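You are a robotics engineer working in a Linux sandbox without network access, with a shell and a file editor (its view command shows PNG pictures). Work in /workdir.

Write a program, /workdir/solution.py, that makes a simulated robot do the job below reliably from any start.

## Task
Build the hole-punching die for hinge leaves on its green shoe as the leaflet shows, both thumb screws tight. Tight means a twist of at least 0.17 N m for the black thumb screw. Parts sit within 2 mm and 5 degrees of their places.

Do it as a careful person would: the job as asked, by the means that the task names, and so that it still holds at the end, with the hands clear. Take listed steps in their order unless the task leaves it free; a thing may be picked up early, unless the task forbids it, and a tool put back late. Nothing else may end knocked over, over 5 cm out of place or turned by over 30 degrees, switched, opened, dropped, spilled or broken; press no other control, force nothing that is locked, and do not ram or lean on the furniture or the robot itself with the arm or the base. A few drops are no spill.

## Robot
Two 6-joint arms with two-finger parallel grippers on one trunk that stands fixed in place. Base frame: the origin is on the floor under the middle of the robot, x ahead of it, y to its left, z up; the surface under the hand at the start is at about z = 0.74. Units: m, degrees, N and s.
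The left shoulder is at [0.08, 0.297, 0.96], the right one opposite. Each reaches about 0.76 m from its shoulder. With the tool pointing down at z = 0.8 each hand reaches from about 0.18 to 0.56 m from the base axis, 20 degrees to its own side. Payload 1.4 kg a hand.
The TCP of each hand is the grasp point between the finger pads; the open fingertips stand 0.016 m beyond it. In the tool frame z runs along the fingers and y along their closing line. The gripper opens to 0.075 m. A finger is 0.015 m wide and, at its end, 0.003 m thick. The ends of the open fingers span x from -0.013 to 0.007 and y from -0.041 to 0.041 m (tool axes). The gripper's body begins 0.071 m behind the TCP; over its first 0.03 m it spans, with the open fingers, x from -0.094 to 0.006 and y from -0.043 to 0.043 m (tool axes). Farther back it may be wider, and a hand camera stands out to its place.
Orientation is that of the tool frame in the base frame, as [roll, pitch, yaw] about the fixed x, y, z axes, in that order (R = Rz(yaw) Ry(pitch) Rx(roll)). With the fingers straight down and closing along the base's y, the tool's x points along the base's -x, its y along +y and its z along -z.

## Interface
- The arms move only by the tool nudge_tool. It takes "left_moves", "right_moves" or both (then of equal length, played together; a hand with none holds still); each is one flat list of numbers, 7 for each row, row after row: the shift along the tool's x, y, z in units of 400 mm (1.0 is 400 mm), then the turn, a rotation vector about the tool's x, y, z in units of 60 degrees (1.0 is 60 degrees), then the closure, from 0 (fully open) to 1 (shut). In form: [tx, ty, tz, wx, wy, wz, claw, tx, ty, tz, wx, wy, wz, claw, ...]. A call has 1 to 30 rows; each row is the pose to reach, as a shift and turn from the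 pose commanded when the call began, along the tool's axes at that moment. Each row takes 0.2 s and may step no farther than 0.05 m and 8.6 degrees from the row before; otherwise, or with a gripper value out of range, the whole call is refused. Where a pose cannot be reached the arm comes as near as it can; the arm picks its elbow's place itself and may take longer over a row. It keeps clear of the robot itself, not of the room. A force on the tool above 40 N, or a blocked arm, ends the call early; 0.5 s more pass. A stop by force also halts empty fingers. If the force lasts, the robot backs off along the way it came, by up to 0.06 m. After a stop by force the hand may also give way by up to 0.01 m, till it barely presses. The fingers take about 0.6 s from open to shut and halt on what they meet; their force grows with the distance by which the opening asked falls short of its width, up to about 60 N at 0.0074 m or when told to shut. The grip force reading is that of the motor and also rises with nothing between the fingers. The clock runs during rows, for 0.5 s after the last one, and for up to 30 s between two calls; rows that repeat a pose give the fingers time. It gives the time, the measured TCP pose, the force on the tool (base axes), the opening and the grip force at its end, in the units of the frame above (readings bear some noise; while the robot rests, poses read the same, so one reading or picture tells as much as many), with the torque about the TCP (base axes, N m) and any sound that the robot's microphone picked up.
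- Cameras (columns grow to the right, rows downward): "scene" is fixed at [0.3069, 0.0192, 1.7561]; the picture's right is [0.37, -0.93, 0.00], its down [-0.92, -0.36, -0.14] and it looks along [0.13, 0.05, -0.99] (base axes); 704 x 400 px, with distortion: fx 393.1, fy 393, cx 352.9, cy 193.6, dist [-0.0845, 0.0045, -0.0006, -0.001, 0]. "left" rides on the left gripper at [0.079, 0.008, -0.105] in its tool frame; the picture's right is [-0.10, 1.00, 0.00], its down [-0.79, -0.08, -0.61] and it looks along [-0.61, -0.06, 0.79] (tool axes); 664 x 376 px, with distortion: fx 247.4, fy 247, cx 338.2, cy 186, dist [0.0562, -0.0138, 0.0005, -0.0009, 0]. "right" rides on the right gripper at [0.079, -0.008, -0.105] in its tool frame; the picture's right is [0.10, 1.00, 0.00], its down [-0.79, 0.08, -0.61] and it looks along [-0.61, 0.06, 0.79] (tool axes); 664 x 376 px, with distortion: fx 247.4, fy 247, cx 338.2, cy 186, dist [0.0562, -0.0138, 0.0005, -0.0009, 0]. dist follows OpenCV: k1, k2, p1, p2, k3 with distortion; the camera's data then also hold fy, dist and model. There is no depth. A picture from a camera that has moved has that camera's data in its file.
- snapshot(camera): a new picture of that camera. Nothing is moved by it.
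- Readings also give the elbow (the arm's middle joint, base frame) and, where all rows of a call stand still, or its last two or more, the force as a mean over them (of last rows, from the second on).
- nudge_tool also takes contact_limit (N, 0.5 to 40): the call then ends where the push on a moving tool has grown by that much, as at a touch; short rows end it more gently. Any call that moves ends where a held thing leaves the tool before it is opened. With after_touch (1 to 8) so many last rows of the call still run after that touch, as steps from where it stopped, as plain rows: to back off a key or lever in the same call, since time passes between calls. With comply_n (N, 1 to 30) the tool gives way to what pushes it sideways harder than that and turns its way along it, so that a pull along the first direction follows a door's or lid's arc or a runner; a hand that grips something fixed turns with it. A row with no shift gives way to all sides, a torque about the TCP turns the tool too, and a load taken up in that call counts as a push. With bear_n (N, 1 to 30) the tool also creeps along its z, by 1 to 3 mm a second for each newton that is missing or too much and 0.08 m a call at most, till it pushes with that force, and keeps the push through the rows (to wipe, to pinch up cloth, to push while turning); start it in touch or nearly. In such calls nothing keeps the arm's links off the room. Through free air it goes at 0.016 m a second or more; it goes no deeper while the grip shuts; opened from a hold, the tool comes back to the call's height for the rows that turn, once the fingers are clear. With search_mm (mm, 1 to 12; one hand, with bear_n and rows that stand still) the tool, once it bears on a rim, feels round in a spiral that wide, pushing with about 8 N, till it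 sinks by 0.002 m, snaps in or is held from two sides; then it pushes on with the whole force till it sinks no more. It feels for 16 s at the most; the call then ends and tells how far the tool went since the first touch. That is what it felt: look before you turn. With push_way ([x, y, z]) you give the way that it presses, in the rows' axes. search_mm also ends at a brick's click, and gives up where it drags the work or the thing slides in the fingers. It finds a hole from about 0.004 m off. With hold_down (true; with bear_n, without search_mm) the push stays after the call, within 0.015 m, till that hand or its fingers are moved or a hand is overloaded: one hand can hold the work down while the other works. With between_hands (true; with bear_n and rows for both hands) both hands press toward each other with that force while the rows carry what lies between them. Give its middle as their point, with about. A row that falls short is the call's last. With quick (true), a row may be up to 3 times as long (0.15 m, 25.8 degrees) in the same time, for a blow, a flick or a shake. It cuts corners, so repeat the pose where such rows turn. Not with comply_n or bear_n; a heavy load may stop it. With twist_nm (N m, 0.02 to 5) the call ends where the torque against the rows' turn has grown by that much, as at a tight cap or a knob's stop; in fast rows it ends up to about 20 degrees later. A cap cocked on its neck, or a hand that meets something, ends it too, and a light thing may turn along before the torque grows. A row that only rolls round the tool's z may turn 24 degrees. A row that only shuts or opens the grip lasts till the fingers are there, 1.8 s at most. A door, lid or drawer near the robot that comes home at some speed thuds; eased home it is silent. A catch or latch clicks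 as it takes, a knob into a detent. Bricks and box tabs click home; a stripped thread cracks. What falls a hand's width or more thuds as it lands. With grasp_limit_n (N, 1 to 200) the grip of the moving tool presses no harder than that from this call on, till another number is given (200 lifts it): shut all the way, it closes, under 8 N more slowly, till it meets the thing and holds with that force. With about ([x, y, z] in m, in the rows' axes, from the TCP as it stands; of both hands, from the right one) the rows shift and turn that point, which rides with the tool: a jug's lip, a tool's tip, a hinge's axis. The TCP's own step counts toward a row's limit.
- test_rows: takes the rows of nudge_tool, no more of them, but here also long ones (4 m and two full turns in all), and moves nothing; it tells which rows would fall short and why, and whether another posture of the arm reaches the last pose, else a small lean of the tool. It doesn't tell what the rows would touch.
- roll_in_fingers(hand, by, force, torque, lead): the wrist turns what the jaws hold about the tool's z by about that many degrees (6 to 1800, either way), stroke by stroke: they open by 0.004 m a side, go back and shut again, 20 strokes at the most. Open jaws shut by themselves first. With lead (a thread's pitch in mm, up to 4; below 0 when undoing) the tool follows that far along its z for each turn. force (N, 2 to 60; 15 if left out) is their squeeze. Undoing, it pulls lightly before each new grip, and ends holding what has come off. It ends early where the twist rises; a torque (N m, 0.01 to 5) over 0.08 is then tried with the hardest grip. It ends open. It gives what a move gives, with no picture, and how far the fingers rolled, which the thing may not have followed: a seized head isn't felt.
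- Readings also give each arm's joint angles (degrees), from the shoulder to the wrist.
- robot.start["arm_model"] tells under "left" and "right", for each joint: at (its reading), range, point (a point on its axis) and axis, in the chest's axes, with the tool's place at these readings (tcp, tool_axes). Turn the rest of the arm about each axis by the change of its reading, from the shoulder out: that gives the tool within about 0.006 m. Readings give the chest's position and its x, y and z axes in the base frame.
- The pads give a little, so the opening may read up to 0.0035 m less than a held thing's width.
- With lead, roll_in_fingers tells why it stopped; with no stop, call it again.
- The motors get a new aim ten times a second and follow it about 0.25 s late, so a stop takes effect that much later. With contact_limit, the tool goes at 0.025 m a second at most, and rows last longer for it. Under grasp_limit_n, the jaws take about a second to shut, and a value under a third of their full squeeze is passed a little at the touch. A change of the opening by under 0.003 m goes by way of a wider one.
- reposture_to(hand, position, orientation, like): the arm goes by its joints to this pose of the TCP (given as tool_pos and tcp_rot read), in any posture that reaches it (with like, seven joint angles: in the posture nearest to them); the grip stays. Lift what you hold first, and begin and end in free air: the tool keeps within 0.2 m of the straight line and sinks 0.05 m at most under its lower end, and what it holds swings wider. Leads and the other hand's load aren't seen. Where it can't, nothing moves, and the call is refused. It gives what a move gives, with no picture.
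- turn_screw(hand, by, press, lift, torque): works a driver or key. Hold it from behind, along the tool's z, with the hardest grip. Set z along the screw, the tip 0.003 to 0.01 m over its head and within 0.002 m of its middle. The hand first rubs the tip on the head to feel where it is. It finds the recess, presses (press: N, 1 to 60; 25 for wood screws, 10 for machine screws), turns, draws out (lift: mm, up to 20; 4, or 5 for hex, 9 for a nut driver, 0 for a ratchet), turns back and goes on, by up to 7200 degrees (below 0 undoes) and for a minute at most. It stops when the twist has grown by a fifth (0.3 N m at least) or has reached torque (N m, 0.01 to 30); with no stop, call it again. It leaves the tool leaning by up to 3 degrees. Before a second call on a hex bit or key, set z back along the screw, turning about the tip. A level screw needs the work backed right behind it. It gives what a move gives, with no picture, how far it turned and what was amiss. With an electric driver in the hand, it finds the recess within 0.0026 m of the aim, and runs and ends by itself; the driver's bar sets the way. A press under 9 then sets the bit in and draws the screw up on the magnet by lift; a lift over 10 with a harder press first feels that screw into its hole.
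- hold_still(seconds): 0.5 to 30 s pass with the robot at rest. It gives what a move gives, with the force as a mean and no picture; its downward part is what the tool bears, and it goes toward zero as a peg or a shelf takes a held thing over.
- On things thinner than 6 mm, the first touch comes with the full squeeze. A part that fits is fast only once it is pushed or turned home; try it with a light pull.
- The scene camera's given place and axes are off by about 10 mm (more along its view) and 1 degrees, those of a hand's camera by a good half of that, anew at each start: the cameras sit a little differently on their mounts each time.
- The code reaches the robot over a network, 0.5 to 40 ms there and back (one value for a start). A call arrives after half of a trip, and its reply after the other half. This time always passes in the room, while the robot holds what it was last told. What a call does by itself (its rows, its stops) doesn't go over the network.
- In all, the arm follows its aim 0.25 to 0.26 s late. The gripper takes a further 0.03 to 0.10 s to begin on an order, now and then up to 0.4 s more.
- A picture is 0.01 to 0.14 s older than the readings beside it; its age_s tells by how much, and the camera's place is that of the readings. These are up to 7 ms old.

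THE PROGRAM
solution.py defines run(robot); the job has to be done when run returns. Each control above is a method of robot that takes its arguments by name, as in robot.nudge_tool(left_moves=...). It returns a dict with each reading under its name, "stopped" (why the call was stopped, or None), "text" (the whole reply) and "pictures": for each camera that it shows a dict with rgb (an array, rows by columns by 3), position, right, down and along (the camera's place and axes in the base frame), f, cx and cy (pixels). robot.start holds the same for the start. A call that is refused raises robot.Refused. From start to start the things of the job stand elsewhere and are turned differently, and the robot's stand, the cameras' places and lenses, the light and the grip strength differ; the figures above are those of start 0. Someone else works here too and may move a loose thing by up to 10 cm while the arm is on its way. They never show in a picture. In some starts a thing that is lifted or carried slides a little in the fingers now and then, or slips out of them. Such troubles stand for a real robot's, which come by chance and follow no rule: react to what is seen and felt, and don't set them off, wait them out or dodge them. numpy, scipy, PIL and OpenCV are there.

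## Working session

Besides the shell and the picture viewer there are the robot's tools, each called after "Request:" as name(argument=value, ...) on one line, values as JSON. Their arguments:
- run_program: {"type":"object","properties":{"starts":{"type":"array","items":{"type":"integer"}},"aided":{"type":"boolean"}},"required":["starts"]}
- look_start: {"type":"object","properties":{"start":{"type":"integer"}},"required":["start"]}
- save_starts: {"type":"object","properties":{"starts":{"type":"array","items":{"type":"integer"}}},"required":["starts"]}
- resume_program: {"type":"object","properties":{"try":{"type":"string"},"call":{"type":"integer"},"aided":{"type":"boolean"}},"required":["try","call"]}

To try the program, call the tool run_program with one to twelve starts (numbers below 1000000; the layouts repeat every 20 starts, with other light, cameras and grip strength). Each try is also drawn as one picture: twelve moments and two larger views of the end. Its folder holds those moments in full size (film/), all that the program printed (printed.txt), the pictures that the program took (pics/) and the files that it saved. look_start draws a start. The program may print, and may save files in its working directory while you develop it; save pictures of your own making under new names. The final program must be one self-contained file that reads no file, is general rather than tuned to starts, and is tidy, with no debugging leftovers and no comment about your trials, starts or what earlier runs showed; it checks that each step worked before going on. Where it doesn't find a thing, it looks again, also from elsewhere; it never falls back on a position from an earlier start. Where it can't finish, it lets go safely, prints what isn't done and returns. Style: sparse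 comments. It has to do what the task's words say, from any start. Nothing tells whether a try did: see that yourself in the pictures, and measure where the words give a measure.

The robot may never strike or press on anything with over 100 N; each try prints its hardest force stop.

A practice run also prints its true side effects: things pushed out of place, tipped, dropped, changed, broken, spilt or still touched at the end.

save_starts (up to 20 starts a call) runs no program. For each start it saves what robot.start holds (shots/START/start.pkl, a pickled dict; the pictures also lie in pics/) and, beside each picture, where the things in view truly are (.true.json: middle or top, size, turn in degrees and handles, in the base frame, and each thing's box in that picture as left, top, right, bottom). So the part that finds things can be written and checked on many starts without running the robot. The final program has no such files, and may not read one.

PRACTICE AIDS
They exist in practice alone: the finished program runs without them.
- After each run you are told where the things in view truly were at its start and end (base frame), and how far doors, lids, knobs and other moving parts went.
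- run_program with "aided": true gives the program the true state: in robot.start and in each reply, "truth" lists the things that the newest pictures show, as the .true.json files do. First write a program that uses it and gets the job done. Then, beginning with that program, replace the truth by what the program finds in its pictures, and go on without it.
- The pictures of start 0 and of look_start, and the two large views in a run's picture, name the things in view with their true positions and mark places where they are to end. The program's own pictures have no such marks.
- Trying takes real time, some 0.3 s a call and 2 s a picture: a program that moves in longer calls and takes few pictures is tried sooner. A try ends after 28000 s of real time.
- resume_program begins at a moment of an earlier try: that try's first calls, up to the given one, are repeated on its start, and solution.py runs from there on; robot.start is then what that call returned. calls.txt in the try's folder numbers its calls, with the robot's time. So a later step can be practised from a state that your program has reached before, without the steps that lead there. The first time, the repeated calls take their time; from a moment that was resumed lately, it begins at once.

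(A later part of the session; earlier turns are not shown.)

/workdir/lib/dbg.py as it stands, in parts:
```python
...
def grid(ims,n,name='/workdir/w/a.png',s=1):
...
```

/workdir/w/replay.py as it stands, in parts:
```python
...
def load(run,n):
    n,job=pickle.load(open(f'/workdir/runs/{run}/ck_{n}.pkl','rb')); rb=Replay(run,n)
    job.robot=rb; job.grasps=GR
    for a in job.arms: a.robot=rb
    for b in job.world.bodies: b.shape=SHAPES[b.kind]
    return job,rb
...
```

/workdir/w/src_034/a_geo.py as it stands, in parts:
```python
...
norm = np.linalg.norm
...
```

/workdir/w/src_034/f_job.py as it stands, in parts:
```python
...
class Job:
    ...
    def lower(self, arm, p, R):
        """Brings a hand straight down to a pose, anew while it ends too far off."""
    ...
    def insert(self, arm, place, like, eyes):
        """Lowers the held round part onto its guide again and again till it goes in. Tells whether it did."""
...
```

View /workdir/w/heads035.png

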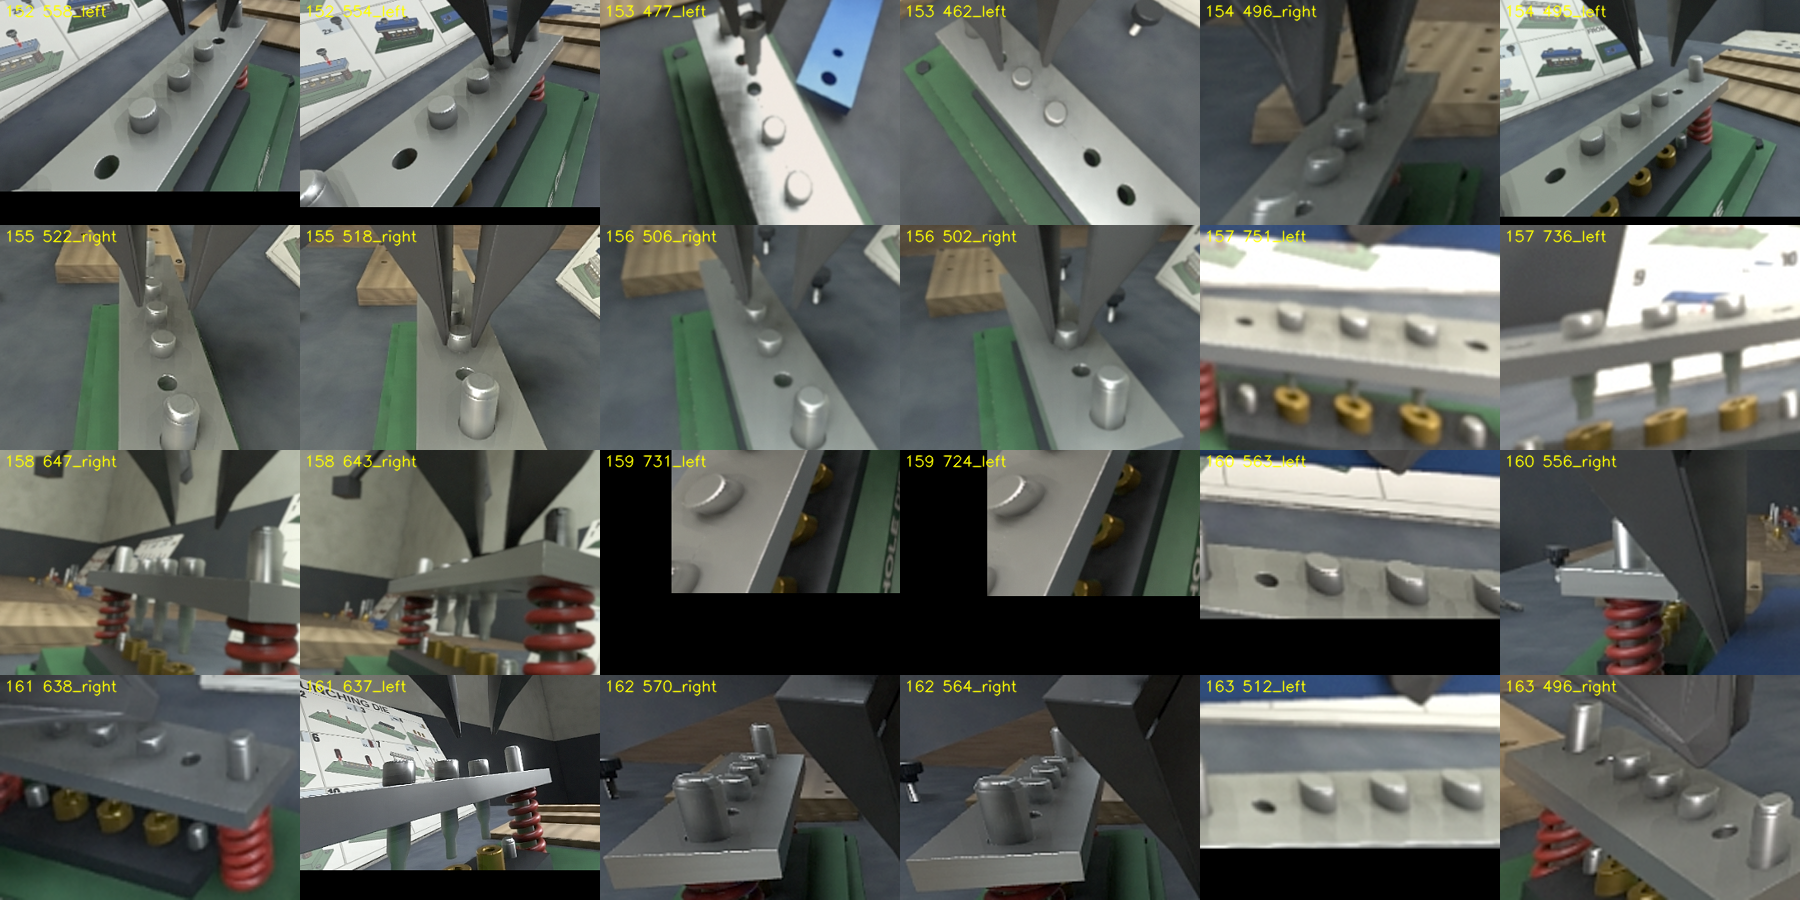

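View /workdir/w/side035.png

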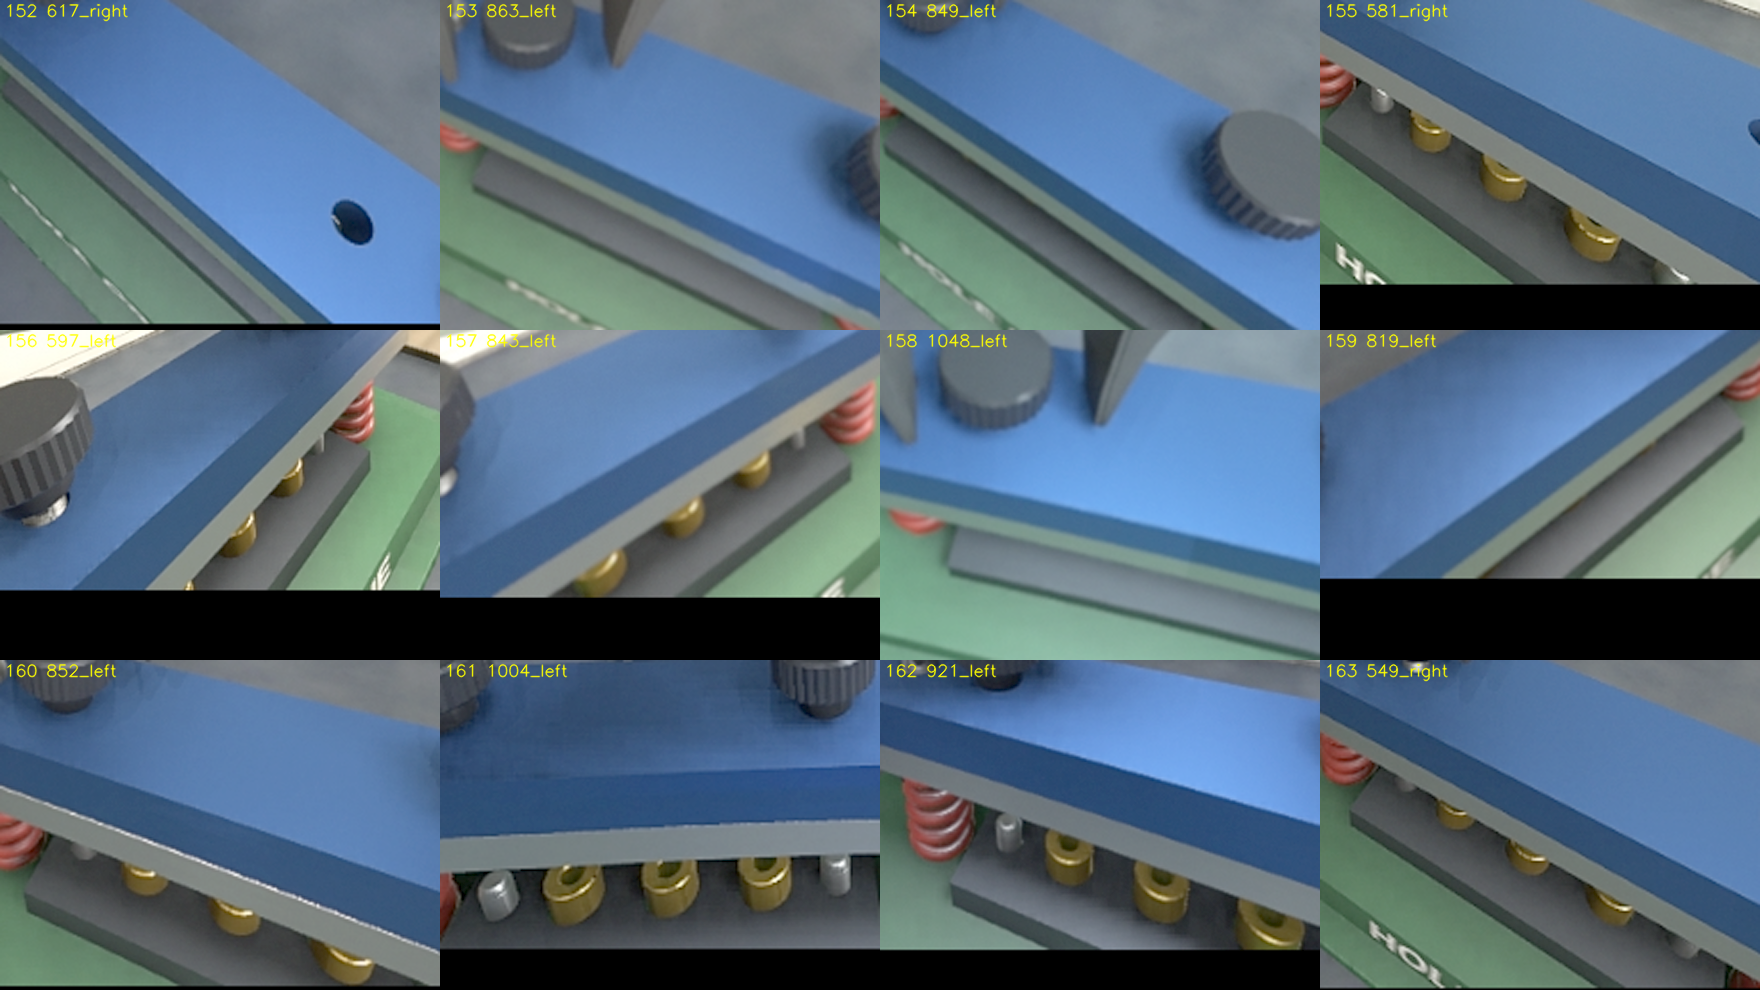

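```bash
cd /workdir; sed -n 690,830p src/f_job.py; sed -n 970,1075p src/f_job.py
```

```text
        self.refit(views)
        dev('print', 'DROPPED IN?', body, body.certainty(views))  # DEV
        dev('views', views, None)  # DEV
        if body.certainty(views) < SURE or not place.admit(body):
            self.world.bodies.remove(body)
        return body.seat is not None

    def put_down(self, arm, place):
        body = arm.held
        eyes = self.put(arm, place)
        self.detours += 1
        body.loosen(2, 3)
        if self.look(eyes, body) < SEEN + .1 or abs(body.R[2, 2]) < .7:
            self.review(body)
        self.settle(body)

    # Tightening

    def swing_about(self, screw):
        """The hand, its grasp of a screw, and the spins through which it can turn it clockwise."""
        grasps, home = self.grasps['screw'], self.shoe.point(*screw.seat.point[:2], SCREW_HOME)
        cost = self.shaken(Station(screw, home, EYE, .02, True).costs(grasps)) + grasps.cost[:, None]
        options = []
        for span in (12, 9, 6, 3):
            worst = np.max([np.roll(cost, -k, 2) for k in range(span + 1)], 0)
            options += [(worst.flat[k] + 60 / span, span, *np.unravel_index(k, worst.shape)) for k in np.argsort(worst, None)[:5]]
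        for cost, span, a, i, j in sorted(options):
            arm, spins = self.arms[a], np.linspace(j + span, j, 2 * span + 1) * 10
            grasp = [(turn @ grasps.p[i], turn @ grasps.R[i]) for turn in yawed(spins)]
            self.regain(arm)
            if cost < NO_WAY and arm.allows([arm.joints_for(home + p, R).q for p, R in grasp[::span]]):
                dev('print', 'SWING', a, cost, span, lean(-grasps.R[i][:, 2]))  # DEV
                return arm, grasp
        raise Trouble('the hands find no way to turn the screw')

    def tighten(self, screw):
        """Turns a screw stroke by stroke till the fingers slip on it at a twist that is high enough."""
        arm, grasp = self.swing_about(screw)
        poses = lambda: [(np.r_[screw.seat.home()[0][:2], screw.p[2]] + p, R, .05) for p, R in grasp]
        opening, (p, R, _) = screw.shape.width + 14 * MM, poses()[0]
        arm.set_opening(opening)
        self.travel(arm, p + .02 * UP, R, [arm.joints_for(*pose[:2]).q for pose in poses()[::3]])
        self.sight_screw(arm, screw)
        self.lower(arm, *poses()[0][:2])
        idle = []
        for end in range(STROKE + 1, len(grasp) + 1, STROKE):
            arm.bear(arm.line(*poses()[end - STROKE:end]))
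            idle.append(arm.twist)
        twists = [0]
        for _ in range(480 // len(grasp)):
            arm.follow(arm.line(*poses()[end - 1::-1]), 2)
            self.sight_screw(arm, screw)
            try:
                arm.grip(0, min(32 + 10 * sum(t > .4 * TIGHT for t in twists[:-1]), 60))
                end, twist = self.stroke(arm, screw, poses(), idle)
            finally:
                arm.grip(opening)
            twists.append(twist)
            if min(twists[-2:]) > TIGHT:
                break
        self.rise(arm)
        self.sight_screw(arm, screw)
        screw.tight = min(twists[-2:]) > TIGHT and screw.p[2] - self.shoe.p[2] < SCREW_HOME + 2 * MM
        if not screw.tight:
            raise Trouble('the screw does not come tight')

    def stroke(self, arm, screw, poses, idle):
        """Turns the gripped screw in steps, so that the fingers slip only briefly. Returns where it ends, and the twist."""
        if not arm.spans(screw):
            raise Trouble('the fingers missed the screw')
        for end, friction in zip(range(STROKE + 1, len(poses) + 1, STROKE), idle):
            arm.bear(arm.line(*poses[end - STROKE:end]), 3)
            twist = arm.twist - friction
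            dev('print', '   stroke', (screw.p - self.shoe.p) @ self.shoe.R / MM, twist, arm.felt)  # DEV
            if twist > TIGHT:
                break
        arm.ease()
        return end, twist

    def sight_screw(self, arm, screw):
        for scale in (1, 3):
            self.stir(scale)
            screw.loosen([0, 0, .6 * scale], 0)
            if self.look([arm], screw) > SEEN:
                return
        self.rise(arm)
        self.check_top()
        raise self.lose(screw)

    def check_top(self):
        plate = self.world.all('top plate')[0]
        views = self.peer(plate.middle(), 3)
        self.stir(2)
        self.refit(views)
        dev('views', views, None)  # DEV
        dev('print', 'CENTRE', [self.stray(s) / MM for s in self.world.all('screw')], plate.certainty(views))  # DEV
        if plate.certainty(views) < FAIR:
            raise Trouble('the top plate is not to be seen in its place')

    def stray(self, screw):
        """How far the top plate holds a screw from its place."""
        return (self.world.all('top plate')[0].point(*screw.seat.point[:2], .014) - screw.seat.home()[0]) * [1, 1, 0]

    def centre(self):
        """Tightening twists the plates in the play of the pillars. Checks them, and pushes them back by a screw's head."""
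        self.check_top()
        screw = max(self.world.all('screw'), key=lambda screw: norm(self.stray(screw)))
        self.centred = norm(self.stray(screw)) < (1.1 + .12 * min(self.detours + self.setbacks, 7)) * MM
        if not self.centred:
            self.detours += 1
            self.nudge(screw, unit(self.stray(screw)))

    def nudge(self, screw, way):
        """Sets the open hand off to one side of a screw and closes it step by step, so that one finger pushes."""
        grasps, offset = self.grasps['screw'], 10 * MM
        grasps = Grasps(grasps.p, grasps.R, grasps.cost, bearing(way) + np.array([90, 270]))
        station = Station(screw, screw.p - offset * way, EYE, .02, True)
        station.gaps = (offset + 5 * MM,) * 2
        cost = self.shaken(station.costs(grasps)) + grasps.cost[:, None]
        a, i, j = np.unravel_index(cost.argmin(), cost.shape)
        if cost.min() >= NO_WAY:
            raise Trouble('the hands find no way to push the plates')
        arm, opening = self.arms[a], screw.shape.width + 2 * station.gaps[0]
        pose = lambda: (screw.p - offset * way + grasps.spins[j] @ grasps.p[i], grasps.spins[j] @ grasps.R[i])
        arm.set_opening(opening)
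        self.travel(arm, pose()[0] + .02 * UP, pose()[1], [arm.joints_for(*pose()).q])
        self.sight_screw(arm, screw)
        self.lower(arm, *pose())
        touch = 2 * (screw.middle() - arm.tool()[0]) @ way + screw.shape.width
        for closed in np.arange(touch - 2 * MM, screw.shape.width, -2.4 * MM):
            arm.grip(closed, 15)
            arm.grip(opening)
            self.sight_screw(arm, screw)
            dev('print', '   nudged', (touch - closed) / 2 / MM, [self.stray(s) / MM for s in self.world.all('screw')])  # DEV
            if self.stray(screw) @ way < .6 * MM:
                break
        self.rise(arm)

    # Planning

    def shaken(self, cost):
                self.patches, self.setbacks = list(PATCHES + self.world.random.normal(size=3) * [.03, .05, 0]), self.setbacks + 2
                raise Trouble('it is not to be seen')

    def review(self, body):
        """Looks at a part anew from several sides."""
        views = self.peer(body.middle(), 3)
        body.loosen(2, 3)
        self.refit(views)
        dev('views', views, None)  # DEV
        dev('print', '   review', body, body.certainty(views))  # DEV
        if body.certainty(views) < FAIR:
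            raise self.lose(body)

    def advance(self):
        """Does the next move of the job."""
        if not self.shoe:
            return self.survey()
        if not self.open_seats():
            slack = [screw for screw in self.world.all('screw') if screw.seat and not screw.tight]
            return self.tighten(slack[0]) if slack else self.centre()
        kind, y, height, guide = self.open_seats()[0]
        guides = [g for g in self.world.all(guide) if not (SHAPES[kind].round and g.shape.round) or g.seat.point[1] == y * MM]
        seat = Place(self.shoe, np.array([0, y, height]) * MM, guides=guides)
        for arm in self.arms:
            if arm.held:
                self.check_load(arm)
                self.regain(arm)
                return self.deliver(arm, seat if arm.held.kind == kind else None)
        if self.suspects:
            return self.check_guide(self.suspects.pop())
        if self.has_dropped_in(kind, seat):
            return self.traces.clear()
        if self.traces or not self.loose(kind):
            self.seek(kind)
        bodies = self.loose(kind)
        on_shoe = [b for b in bodies if b.middle()[2] > SHOE_TOP and (abs(b.p - self.shoe.p)[:2] < [.04, .098]).all()]
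        if not bodies:
            return self.uncover(kind)
        if kind == 'screw' and any(seat.admit(screw) for screw in on_shoe):
            return None
        arm = self.fetch(on_shoe or bodies, seat)
        if not arm:
            return self.free(on_shoe or bodies)
        threaded = self.riders(kind, seat) and norm(seat.offset(arm.held)[:2]) < .01
        return self.work_in(arm, seat) if threaded else self.lift(arm)

    def open_seats(self):
        """The kinds, heights, guides and places of the parts that are not yet in, in the leaflet's order."""
        filled = {(b.kind, round(b.seat.point[1] / MM)) for b in self.world.bodies if b.seat}
        return [(kind, y, height, guide) for kind, places, height, guide in STEPS for y in places if (kind, y) not in filled]

    def undone(self):
        slack = [f'tightening the screw at {b.seat.point[1] / MM:.0f} mm'
                 for b in self.world.all('screw') if b.seat and not b.tight]
        return [f'the {kind} at {y} mm' for kind, y, *_ in self.open_seats()] + slack + ['centring the plates'] * (not self.centred)

    def build(self):
        while self.undone():
            before, self.setbacks, self.detours = self.undone(), 0, 0
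            for _ in range(24):
                try:
                    self.advance()
                except (Trouble, self.robot.Refused, ValueError) as trouble:
                    dev('print', 'TROUBLE', type(trouble).__name__[:4] * (type(trouble) is not Trouble), trouble)  # DEV
                    print(f'Setback with {before[0]}: {trouble}.')
                    self.setbacks += 1
                    self.patience -= 1
                    for arm in self.arms:
                        if arm.held:
                            arm.held.misses += 1
                    if self.setbacks > 9 or not self.patience:
                        raise Trouble(str(trouble))
                if self.undone() != before:
                    dev('checkpoint', self, before[0][4:].replace('tening the ', ''))  # DEV
                    break
            else:
                raise Trouble('moving it about does not help')

    def retire(self):
        """Puts down what is still held, and takes the hands away."""
        for arm in self.arms:
            for step in (self.check_load, lambda arm: self.deliver(arm, None), self.drop_off, self.set_down, self.park):
                try:
                    if arm.held or step == self.park:
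                        step(arm)
                except (Trouble, self.robot.Refused, ValueError) as trouble:
                    print(f'The {arm.name} hand: {trouble}.')


def run(robot):
    job = Job(robot)
    try:
        job.build()
        print('The die is built and both screws are tight.')
    except (Trouble, robot.Refused) as trouble:
        print(f'Stopped: {trouble}. Not done: {", ".join(job.undone())}.')
    finally:
        job.retire()
```

```bash
cd /workdir; cat w/seq.py; cat w/heads.py | head -60; for s in 153 156 159 163; do ls runs/035_start$s/pics | grep -c png; done
```

```text
# python w/seq.py RUN a b step [cols] : plain pictures by number
import sys,glob,json,os; sys.path.insert(0,'/workdir/lib')
from dbg import *
run=sys.argv[1]; a,b,st=map(int,sys.argv[2:5]); ims=[]
fs=sorted([f for f in glob.glob(f'/workdir/runs/{run}/pics/*.png')],key=lambda f:int(os.path.basename(f).split('_')[0]))
for f in [f for f in fs if a<=int(os.path.basename(f).split('_')[0])<=b][::st]:
    im=np.ascontiguousarray(cv2.imread(f)[:300,82:582,::-1]); cv2.putText(im,os.path.basename(f)[:-4],(4,20),0,.7,(255,255,0),2,cv2.LINE_AA); ims.append(im)
grid(ims,int(sys.argv[5]) if len(sys.argv)>5 else 5,s=.72); print(len(ims))
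import sys,glob,json,os; sys.path.insert(0,'/workdir/lib')
from dbg import *
ims=[]
for run in sorted(glob.glob(f'/workdir/runs/{sys.argv[1]}_start*')):
    k=int(run.split('start')[1])
    T=[t for f in glob.glob(f'/workdir/shots/{k%20}/pics/*.true.json') for t in json.load(open(f))['things']]
    pil=min([t['centre'] for t in T if t['name']=='guide pillar'],key=lambda c:c[1]); c=np.array([pil[0]-.03,pil[1]-.295,.82])
    fs=sorted([f for f in glob.glob(run+'/pics/*.json') if 'scene' not in f],key=lambda f:int(os.path.basename(f).split('_')[0]))
    got=[]
    for f in fs[::-1]:
        j=json.load(open(f)); p=np.array(j['position']); R=np.array([j['right'],j['down'],j['along']]).T; C=(c-p)@R
        uv=C[:2]/C[2]*j['f']+[j['cx'],j['cy']]
        if C[2]<.05 or norm(C)>.33 or not(40<uv[0]<620 and 10<uv[1]<260): continue
        im=cv2.imread(f[:-4]+'png')[...,::-1]; u=uv.astype(int); h=int(.05/norm(C)*247); patch=im[max(u[1]-h,0):u[1]+h,max(u[0]-h,0):u[0]+h].astype(float)
        if ((patch[...,2]+10)/(patch[...,0]+10)>1.7).mean()>.07: continue
        got.append((f,im,uv,norm(C)))
        if len(got)==2: break
    for f,im,uv,dist in got:
        h=int(.085/dist*247); u=uv.astype(int); im=np.pad(im,((300,300),(300,300),(0,0)))
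        crop=cv2.resize(im[u[1]+300-h*3//4:u[1]+300+h*3//4,u[0]+300-h:u[0]+300+h],(300,225),interpolation=cv2.INTER_CUBIC)
        crop=np.ascontiguousarray((255*(crop/255)**.8).astype(np.uint8)[::-1,::-1]); cv2.putText(crop,f'{k} {os.path.basename(f)[:-5]}',(4,16),0,.5,(255,255,0),1,cv2.LINE_AA); ims.append(crop)
grid(ims,6)
244
245
309
257
```

View /workdir/runs/035_start163/film.png

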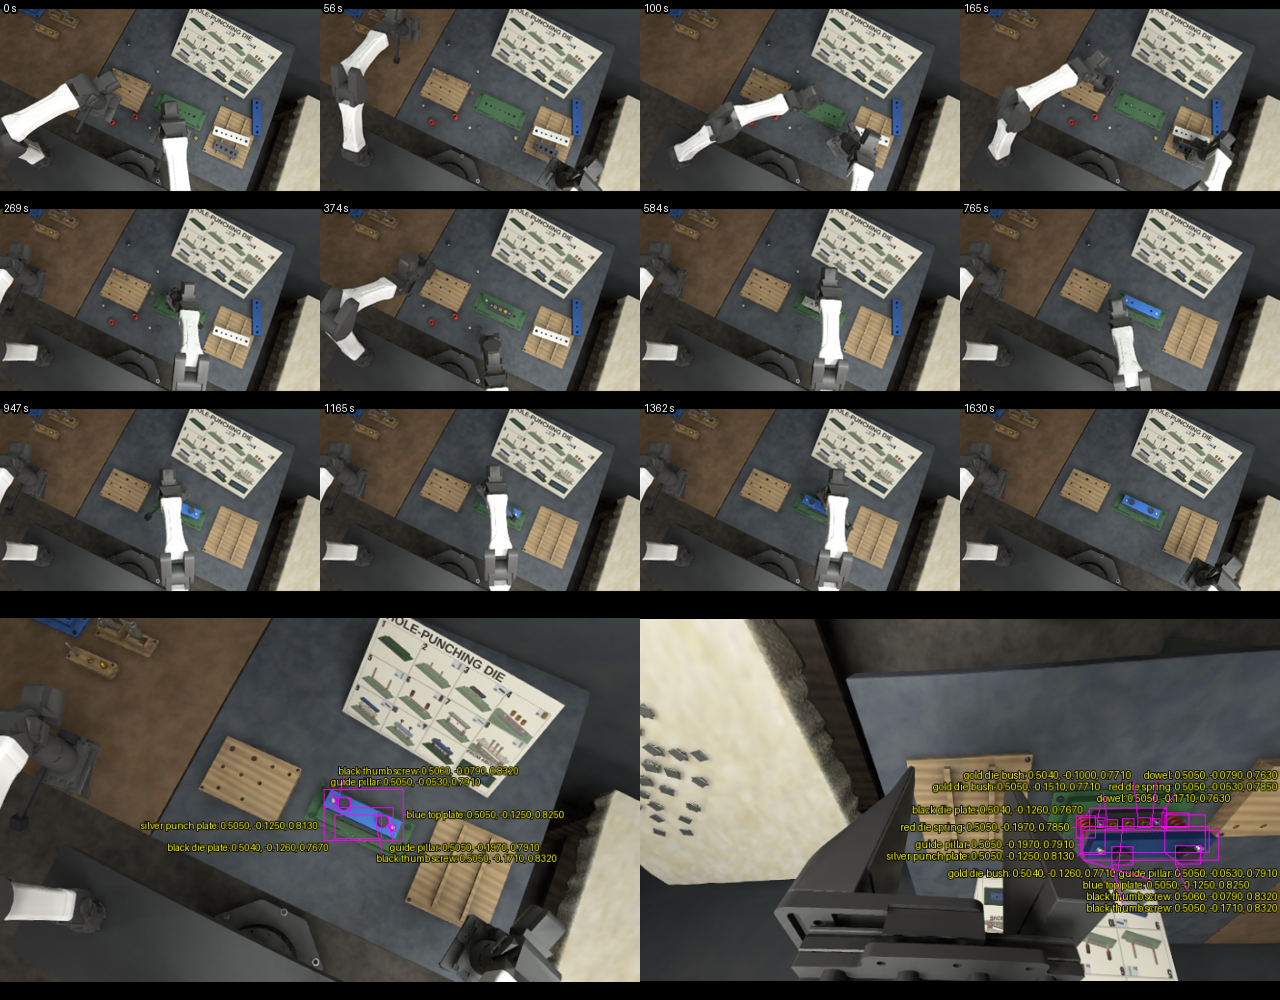

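```bash
cd /workdir; python w/seq.py 035_start153 477 525 1 5; cp w/a.png w/p153.png; python w/seq.py 035_start156 500 545 1 5; cp w/a.png w/p156.png; python w/seq.py 035_start159 700 760 1 5; cp w/a.png w/p159.png
```

```text
17
17
20
```

View /workdir/w/p153.png

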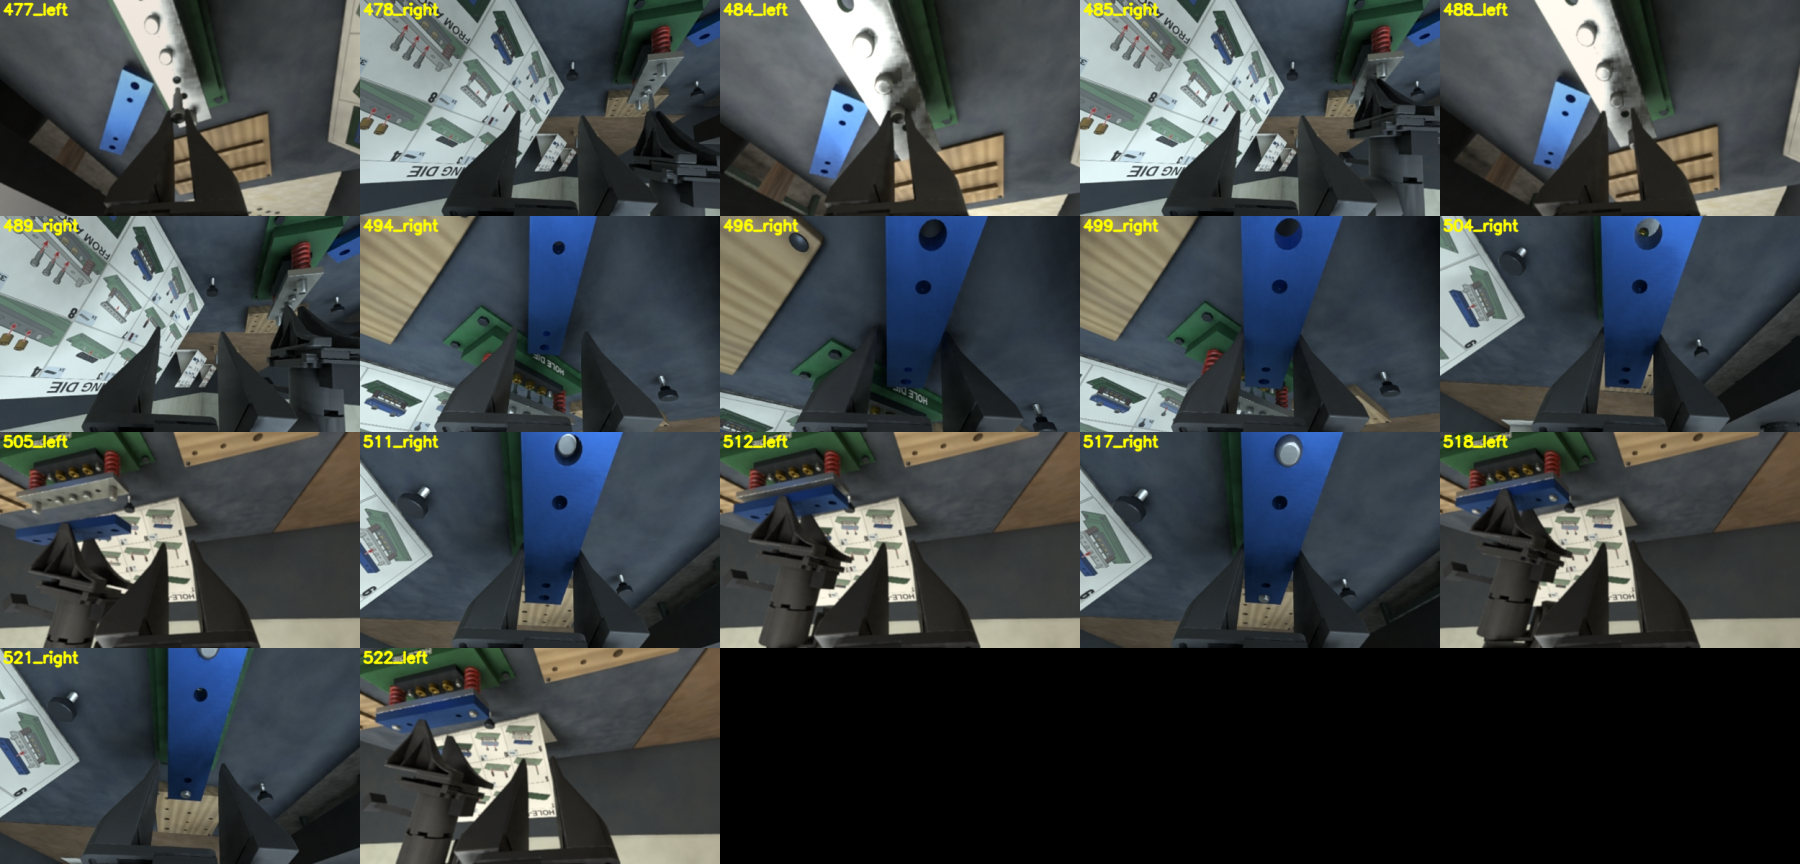

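View /workdir/w/p156.png

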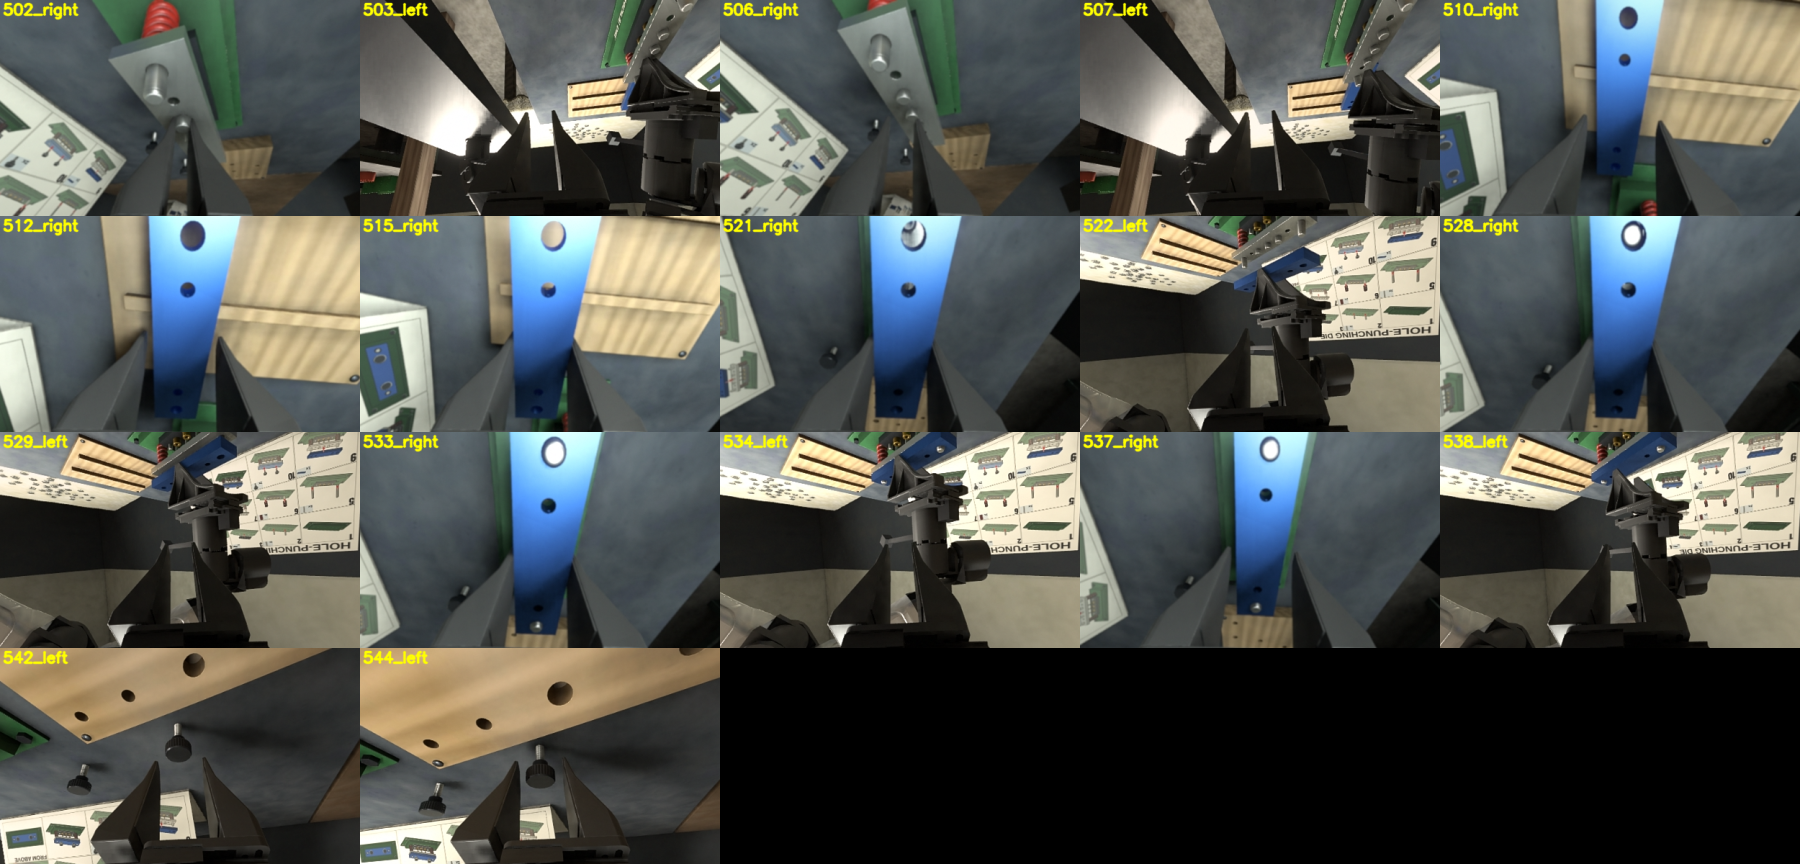

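View /workdir/w/p159.png

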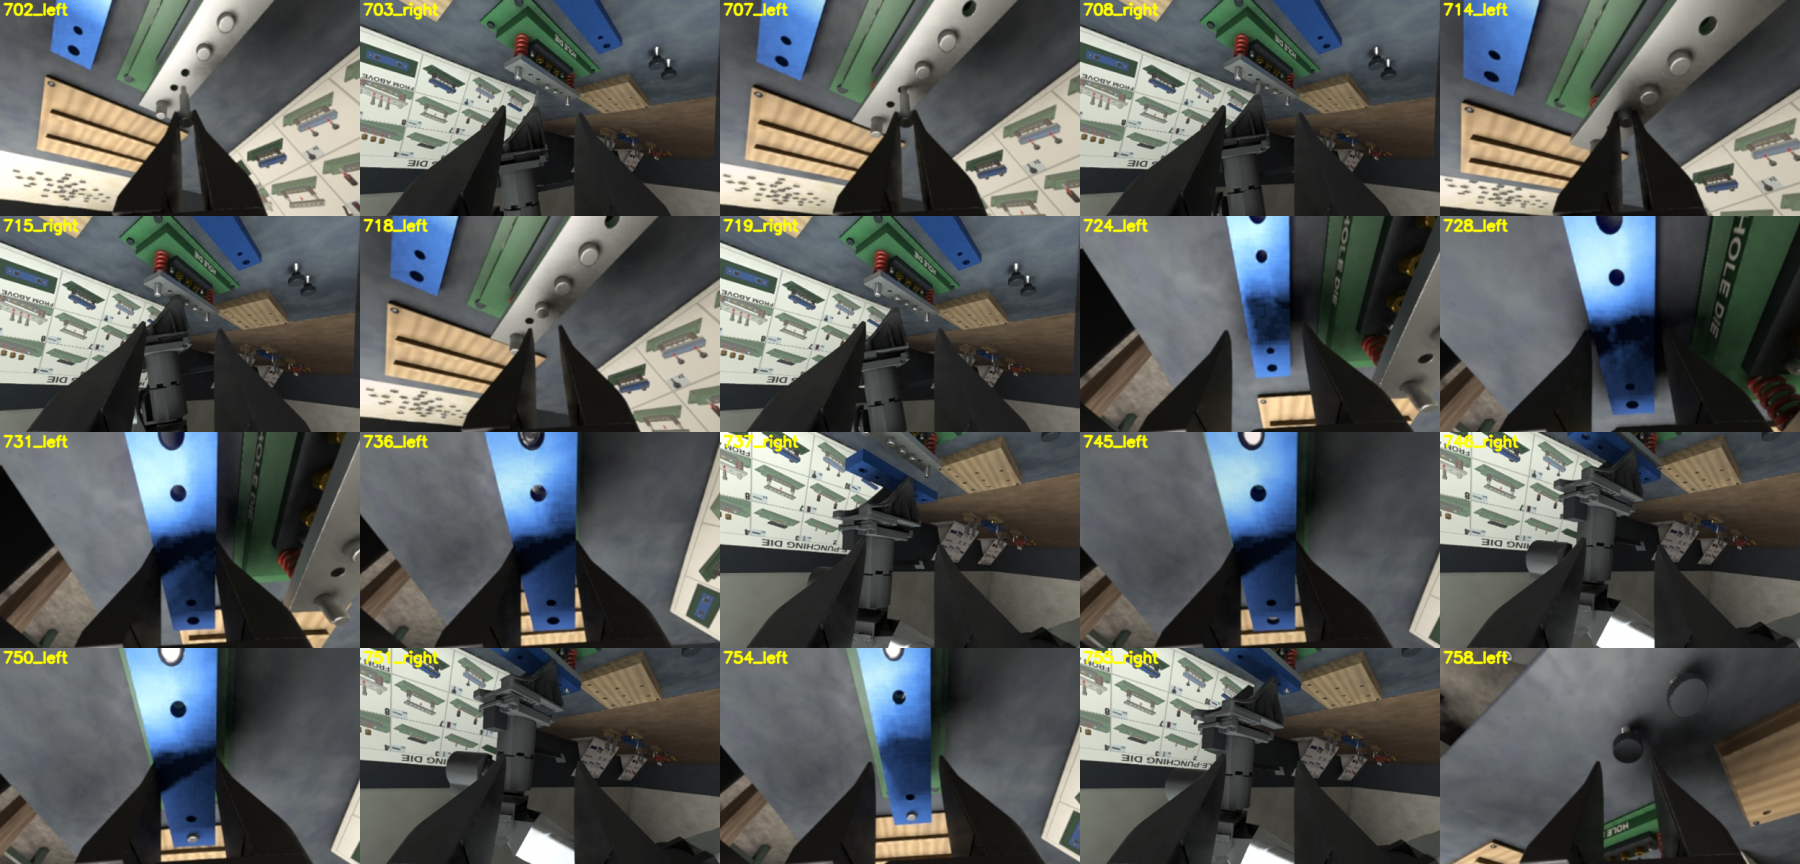

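```bash
cd /workdir; cat > w/lower.py <<'EOF'
# python w/lower.py RUN starts... : the last close views of the die plate before the punch plate hides it
import sys,glob,json,os; sys.path.insert(0,'/workdir/lib')
from dbg import *
ims=[]
for k in map(int,sys.argv[2:]):
    run=f'/workdir/runs/{sys.argv[1]}_start{k}'
    T=[t for f in glob.glob(f'/workdir/shots/{k%20}/pics/*.true.json') for t in json.load(open(f))['things']]
    pil=min([t['centre'] for t in T if t['name']=='guide pillar'],key=lambda c:c[1]); c=np.array([pil[0]-.03,pil[1]-.295,.775])
    fs=sorted([f for f in glob.glob(run+'/pics/*.json') if 'scene' not in f],key=lambda f:int(os.path.basename(f).split('_')[0]))
    got=[]
    for f in fs[::-1]:
        j=json.load(open(f)); p=np.array(j['position']); R=np.array([j['right'],j['down'],j['along']]).T; C=(c-p)@R
        uv=C[:2]/C[2]*j['f']+[j['cx'],j['cy']]
        d=p-c; elev=np.degrees(np.arctan2(d[2],abs(d[0])))
        if C[2]<.05 or norm(C)>.36 or not(60<uv[0]<600 and 30<uv[1]<260) or elev>52: continue
        got.append((f,uv,norm(C)))
    for f,uv,dist in got[:12:3]:
        im=cv2.imread(f[:-4]+'png')[...,::-1]
        h=int(.1/dist*247); u=uv.astype(int); im=np.pad(im,((400,400),(400,400),(0,0)))
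        crop=cv2.resize(im[u[1]+400-h*3//4:u[1]+400+h*3//4,u[0]+400-h:u[0]+400+h],(440,330),interpolation=cv2.INTER_CUBIC)
        crop=np.ascontiguousarray((255*(crop/255)**.75).astype(np.uint8)[::-1,::-1]); cv2.putText(crop,f'{k} {os.path.basename(f)[:-5]}',(4,16),0,.5,(255,255,0),1,cv2.LINE_AA); ims.append(crop)
grid(ims,4)
EOF
python w/lower.py 035 152 153 159; cp w/a.png w/low.png; awk '$1>560' runs/035_start163/calls.txt | awk '{printf "%s:%s:%s ", $1,$2,substr($4,1,4)} END{print ""}' | fold -w 220 | head -40
```

```text
561:890.5:nudg 562:891.6:nudg 563:892.7:nudg 564:898.9:nudg 565:898.9:snap 566:900.5:nudg 567:902.7:nudg 568:904.8:nudg 569:907.0:nudg 570:909.1:nudg 571:910.2:nudg 572:911.4:nudg 573:917.5:nudg 574:917.6:snap 575:919.2:
nudg 576:921.3:nudg 577:923.6:nudg 578:925.8:nudg 579:927.9:nudg 580:929.1:nudg 581:930.2:nudg 582:936.4:nudg 583:936.4:snap 584:938.2:nudg 585:940.3:nudg 586:942.5:nudg 587:944.6:nudg 588:946.8:nudg 589:947.9:nudg 590:9
49.0:nudg 591:955.3:nudg 592:955.4:snap 593:957.0:nudg 594:959.3:nudg 595:961.4:nudg 596:963.6:nudg 597:965.7:nudg 598:966.9:nudg 599:968.0:nudg 600:974.2:nudg 601:974.2:snap 602:976.0:nudg 603:978.2:nudg 604:980.3:nudg 
605:982.5:nudg 606:984.6:nudg 607:985.8:nudg 608:987.1:nudg 609:993.3:nudg 610:993.3:snap 611:994.9:nudg 612:997.0:nudg 613:999.2:nudg 614:1001.3:nudg 615:1003.5:nudg 616:1004.6:nudg 617:1006.1:nudg 618:1012.3:nudg 619:1
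012.4:snap 620:1013.9:nudg 621:1016.1:nudg 622:1018.2:nudg 623:1020.4:nudg 624:1022.5:nudg 625:1023.6:nudg 626:1024.8:nudg 627:1030.9:nudg 628:1031.0:snap 629:1032.6:nudg 630:1034.7:nudg 631:1036.8:nudg 632:1039.0:nudg 6
33:1041.1:nudg 634:1042.3:nudg 635:1043.8:nudg 636:1050.0:nudg 637:1050.0:snap 638:1051.6:nudg 639:1053.8:nudg 640:1055.9:nudg 641:1058.0:nudg 642:1060.2:nudg 643:1061.3:nudg 644:1062.5:nudg 645:1068.6:nudg 646:1068.7:sn
ap 647:1070.5:nudg 648:1072.6:nudg 649:1075.0:nudg 650:1077.1:nudg 651:1079.2:nudg 652:1080.4:nudg 653:1081.5:nudg 654:1087.7:nudg 655:1087.7:snap 656:1089.3:nudg 657:1091.5:nudg 658:1093.6:nudg 659:1095.8:nudg 660:1097.
9:nudg 661:1099.1:nudg 662:1100.2:nudg 663:1106.4:nudg 664:1106.4:snap 665:1108.0:nudg 666:1110.1:nudg 667:1111.3:nudg 668:1112.2:nudg 669:1114.8:nudg 670:1114.8:snap 671:1116.6:nudg 672:1118.8:nudg 673:1121.6:nudg 674:1
122.8:nudg 675:1124.0:nudg 676:1124.8:repo 677:1124.8:test 678:1129.7:nudg 679:1129.8:snap 680:1132.9:nudg 681:1135.1:nudg 682:1137.2:nudg 683:1139.4:nudg 684:1141.5:nudg 685:1147.7:nudg 686:1147.7:snap 687:1149.5:nudg 6
88:1151.7:nudg 689:1154.0:nudg 690:1155.1:nudg 691:1156.3:nudg 692:1160.1:nudg 693:1160.2:snap 694:1161.8:nudg 695:1163.9:nudg 696:1165.0:nudg 697:1166.2:nudg 698:1167.7:nudg 699:1167.8:snap 700:1168.0:test 701:1171.4:nu
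dg 702:1171.4:snap 703:1174.7:nudg 704:1176.8:nudg 705:1179.0:nudg 706:1181.1:nudg 707:1183.2:nudg 708:1189.4:nudg 709:1189.5:snap 710:1191.4:nudg 711:1193.6:nudg 712:1195.7:nudg 713:1197.9:nudg 714:1200.0:nudg 715:1201.
2:nudg 716:1202.3:nudg 717:1208.5:nudg 718:1208.5:snap 719:1210.4:nudg 720:1212.6:nudg 721:1214.7:nudg 722:1216.9:nudg 723:1219.0:nudg 724:1220.2:nudg 725:1221.3:nudg 726:1227.5:nudg 727:1227.5:snap 728:1229.1:nudg 729:1
231.3:nudg 730:1233.4:nudg 731:1235.6:nudg 732:1237.7:nudg 733:1238.9:nudg 734:1240.0:nudg 735:1246.2:nudg 736:1246.2:snap 737:1248.0:nudg 738:1250.1:nudg 739:1252.3:nudg 740:1254.4:nudg 741:1256.6:nudg 742:1257.7:nudg 7
43:1258.8:nudg 744:1265.0:nudg 745:1265.0:snap 746:1266.7:nudg 747:1268.8:nudg 748:1270.9:nudg 749:1273.1:nudg 750:1275.2:nudg 751:1276.4:nudg 752:1277.5:nudg 753:1283.7:nudg 754:1283.7:snap 755:1285.3:nudg 756:1287.5:nu
dg 757:1289.6:nudg 758:1291.8:nudg 759:1293.9:nudg 760:1295.0:nudg 761:1296.2:nudg 762:1302.3:nudg 763:1302.4:snap 764:1304.0:nudg 765:1306.1:nudg 766:1308.2:nudg 767:1310.4:nudg 768:1312.5:nudg 769:1313.7:nudg 770:1314.
8:nudg 771:1320.9:nudg 772:1321.0:snap 773:1322.6:nudg 774:1324.7:nudg 775:1326.9:nudg 776:1329.0:nudg 777:1331.2:nudg 778:1332.3:nudg 779:1333.4:nudg 780:1339.6:nudg 781:1339.6:snap 782:1341.2:nudg 783:1343.4:nudg 784:1
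345.5:nudg 785:1347.7:nudg 786:1349.8:nudg 787:1351.0:nudg 788:1352.1:nudg 789:1358.3:nudg 790:1358.3:snap 791:1359.9:nudg 792:1362.0:nudg 793:1364.2:nudg 794:1366.3:nudg 795:1368.5:nudg 796:1369.6:nudg 797:1370.7:nudg 7
98:1376.9:nudg 799:1376.9:snap 800:1378.5:nudg 801:1380.7:nudg 802:1382.8:nudg 803:1385.0:nudg 804:1387.1:nudg 805:1388.3:nudg 806:1389.4:nudg 807:1395.5:nudg 808:1395.6:snap 809:1397.2:nudg 810:1399.3:nudg 811:1401.5:nu
dg 812:1403.6:nudg 813:1405.8:nudg 814:1406.9:nudg 815:1408.0:nudg 816:1414.2:nudg 817:1414.2:snap 818:1416.0:nudg 819:1418.4:nudg 820:1420.7:nudg 821:1423.5:nudg 822:1424.8:nudg 823:1426.1:nudg 824:1426.9:repo 825:1426.
9:test 826:1432.7:nudg 827:1432.7:snap 828:1435.9:nudg 829:1438.1:nudg 830:1440.2:nudg 831:1442.4:nudg 832:1444.5:nudg 833:1450.7:nudg 834:1450.7:snap 835:1452.3:nudg 836:1454.5:nudg 837:1455.6:nudg 838:1456.7:nudg 839:1
459.3:nudg 840:1459.3:snap 841:1460.9:nudg 842:1463.0:nudg 843:1464.2:nudg 844:1465.3:nudg 845:1467.3:nudg 846:1467.3:snap 847:1468.4:test 848:1472.6:nudg 849:1472.6:snap 850:1472.6:test 851:1477.6:nudg 852:1477.6:snap 8
53:1477.7:test 854:1483.7:nudg 855:1490.2:nudg 856:1490.3:snap 857:1496.5:nudg 858:1502.2:nudg 859:1502.2:snap 860:1505.4:nudg 861:1508.6:nudg 862:1511.8:nudg 863:1513.7:nudg 864:1514.8:nudg 865:1514.9:snap 866:1517.0:nu
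dg 867:1518.1:nudg 868:1518.2:snap 869:1520.5:nudg 870:1521.6:nudg 871:1521.6:snap 872:1523.4:nudg 873:1524.5:nudg 874:1524.6:snap 875:1526.8:nudg 876:1527.9:nudg 877:1527.9:snap 878:1530.1:nudg 879:1531.2:nudg 880:1531.
3:snap 881:1533.1:nudg 882:1534.1:test 883:1538.5:nudg 884:1538.5:snap 885:1538.5:test 886:1543.5:nudg 887:1543.5:snap 888:1543.6:test 889:1549.6:nudg 890:1555.9:nudg 891:1556.0:snap 892:1562.1:nudg 893:1568.7:nudg 894:1
569.6:nudg 895:1569.7:snap 896:1572.9:nudg 897:1575.0:nudg 898:1576.2:nudg 899:1576.2:snap 900:1578.3:nudg 901:1579.4:nudg 902:1579.5:snap 903:1581.0:nudg 904:1582.2:nudg 905:1582.2:snap 906:1584.0:nudg 907:1585.1:nudg 9
08:1585.2:snap 909:1587.2:nudg 910:1588.3:nudg 911:1588.3:snap 912:1591.0:nudg 913:1592.2:nudg 914:1592.2:snap 915:1595.1:nudg 916:1596.2:nudg 917:1596.3:snap 918:1598.1:nudg 919:1599.0:test 920:1604.2:nudg 921:1604.2:sn
ap 922:1604.2:test 923:1609.2:nudg 924:1609.2:snap 925:1609.2:test 926:1615.3:nudg 927:1621.6:nudg 928:1621.6:snap 929:1627.8:nudg 930:1629.9:nudg 
```

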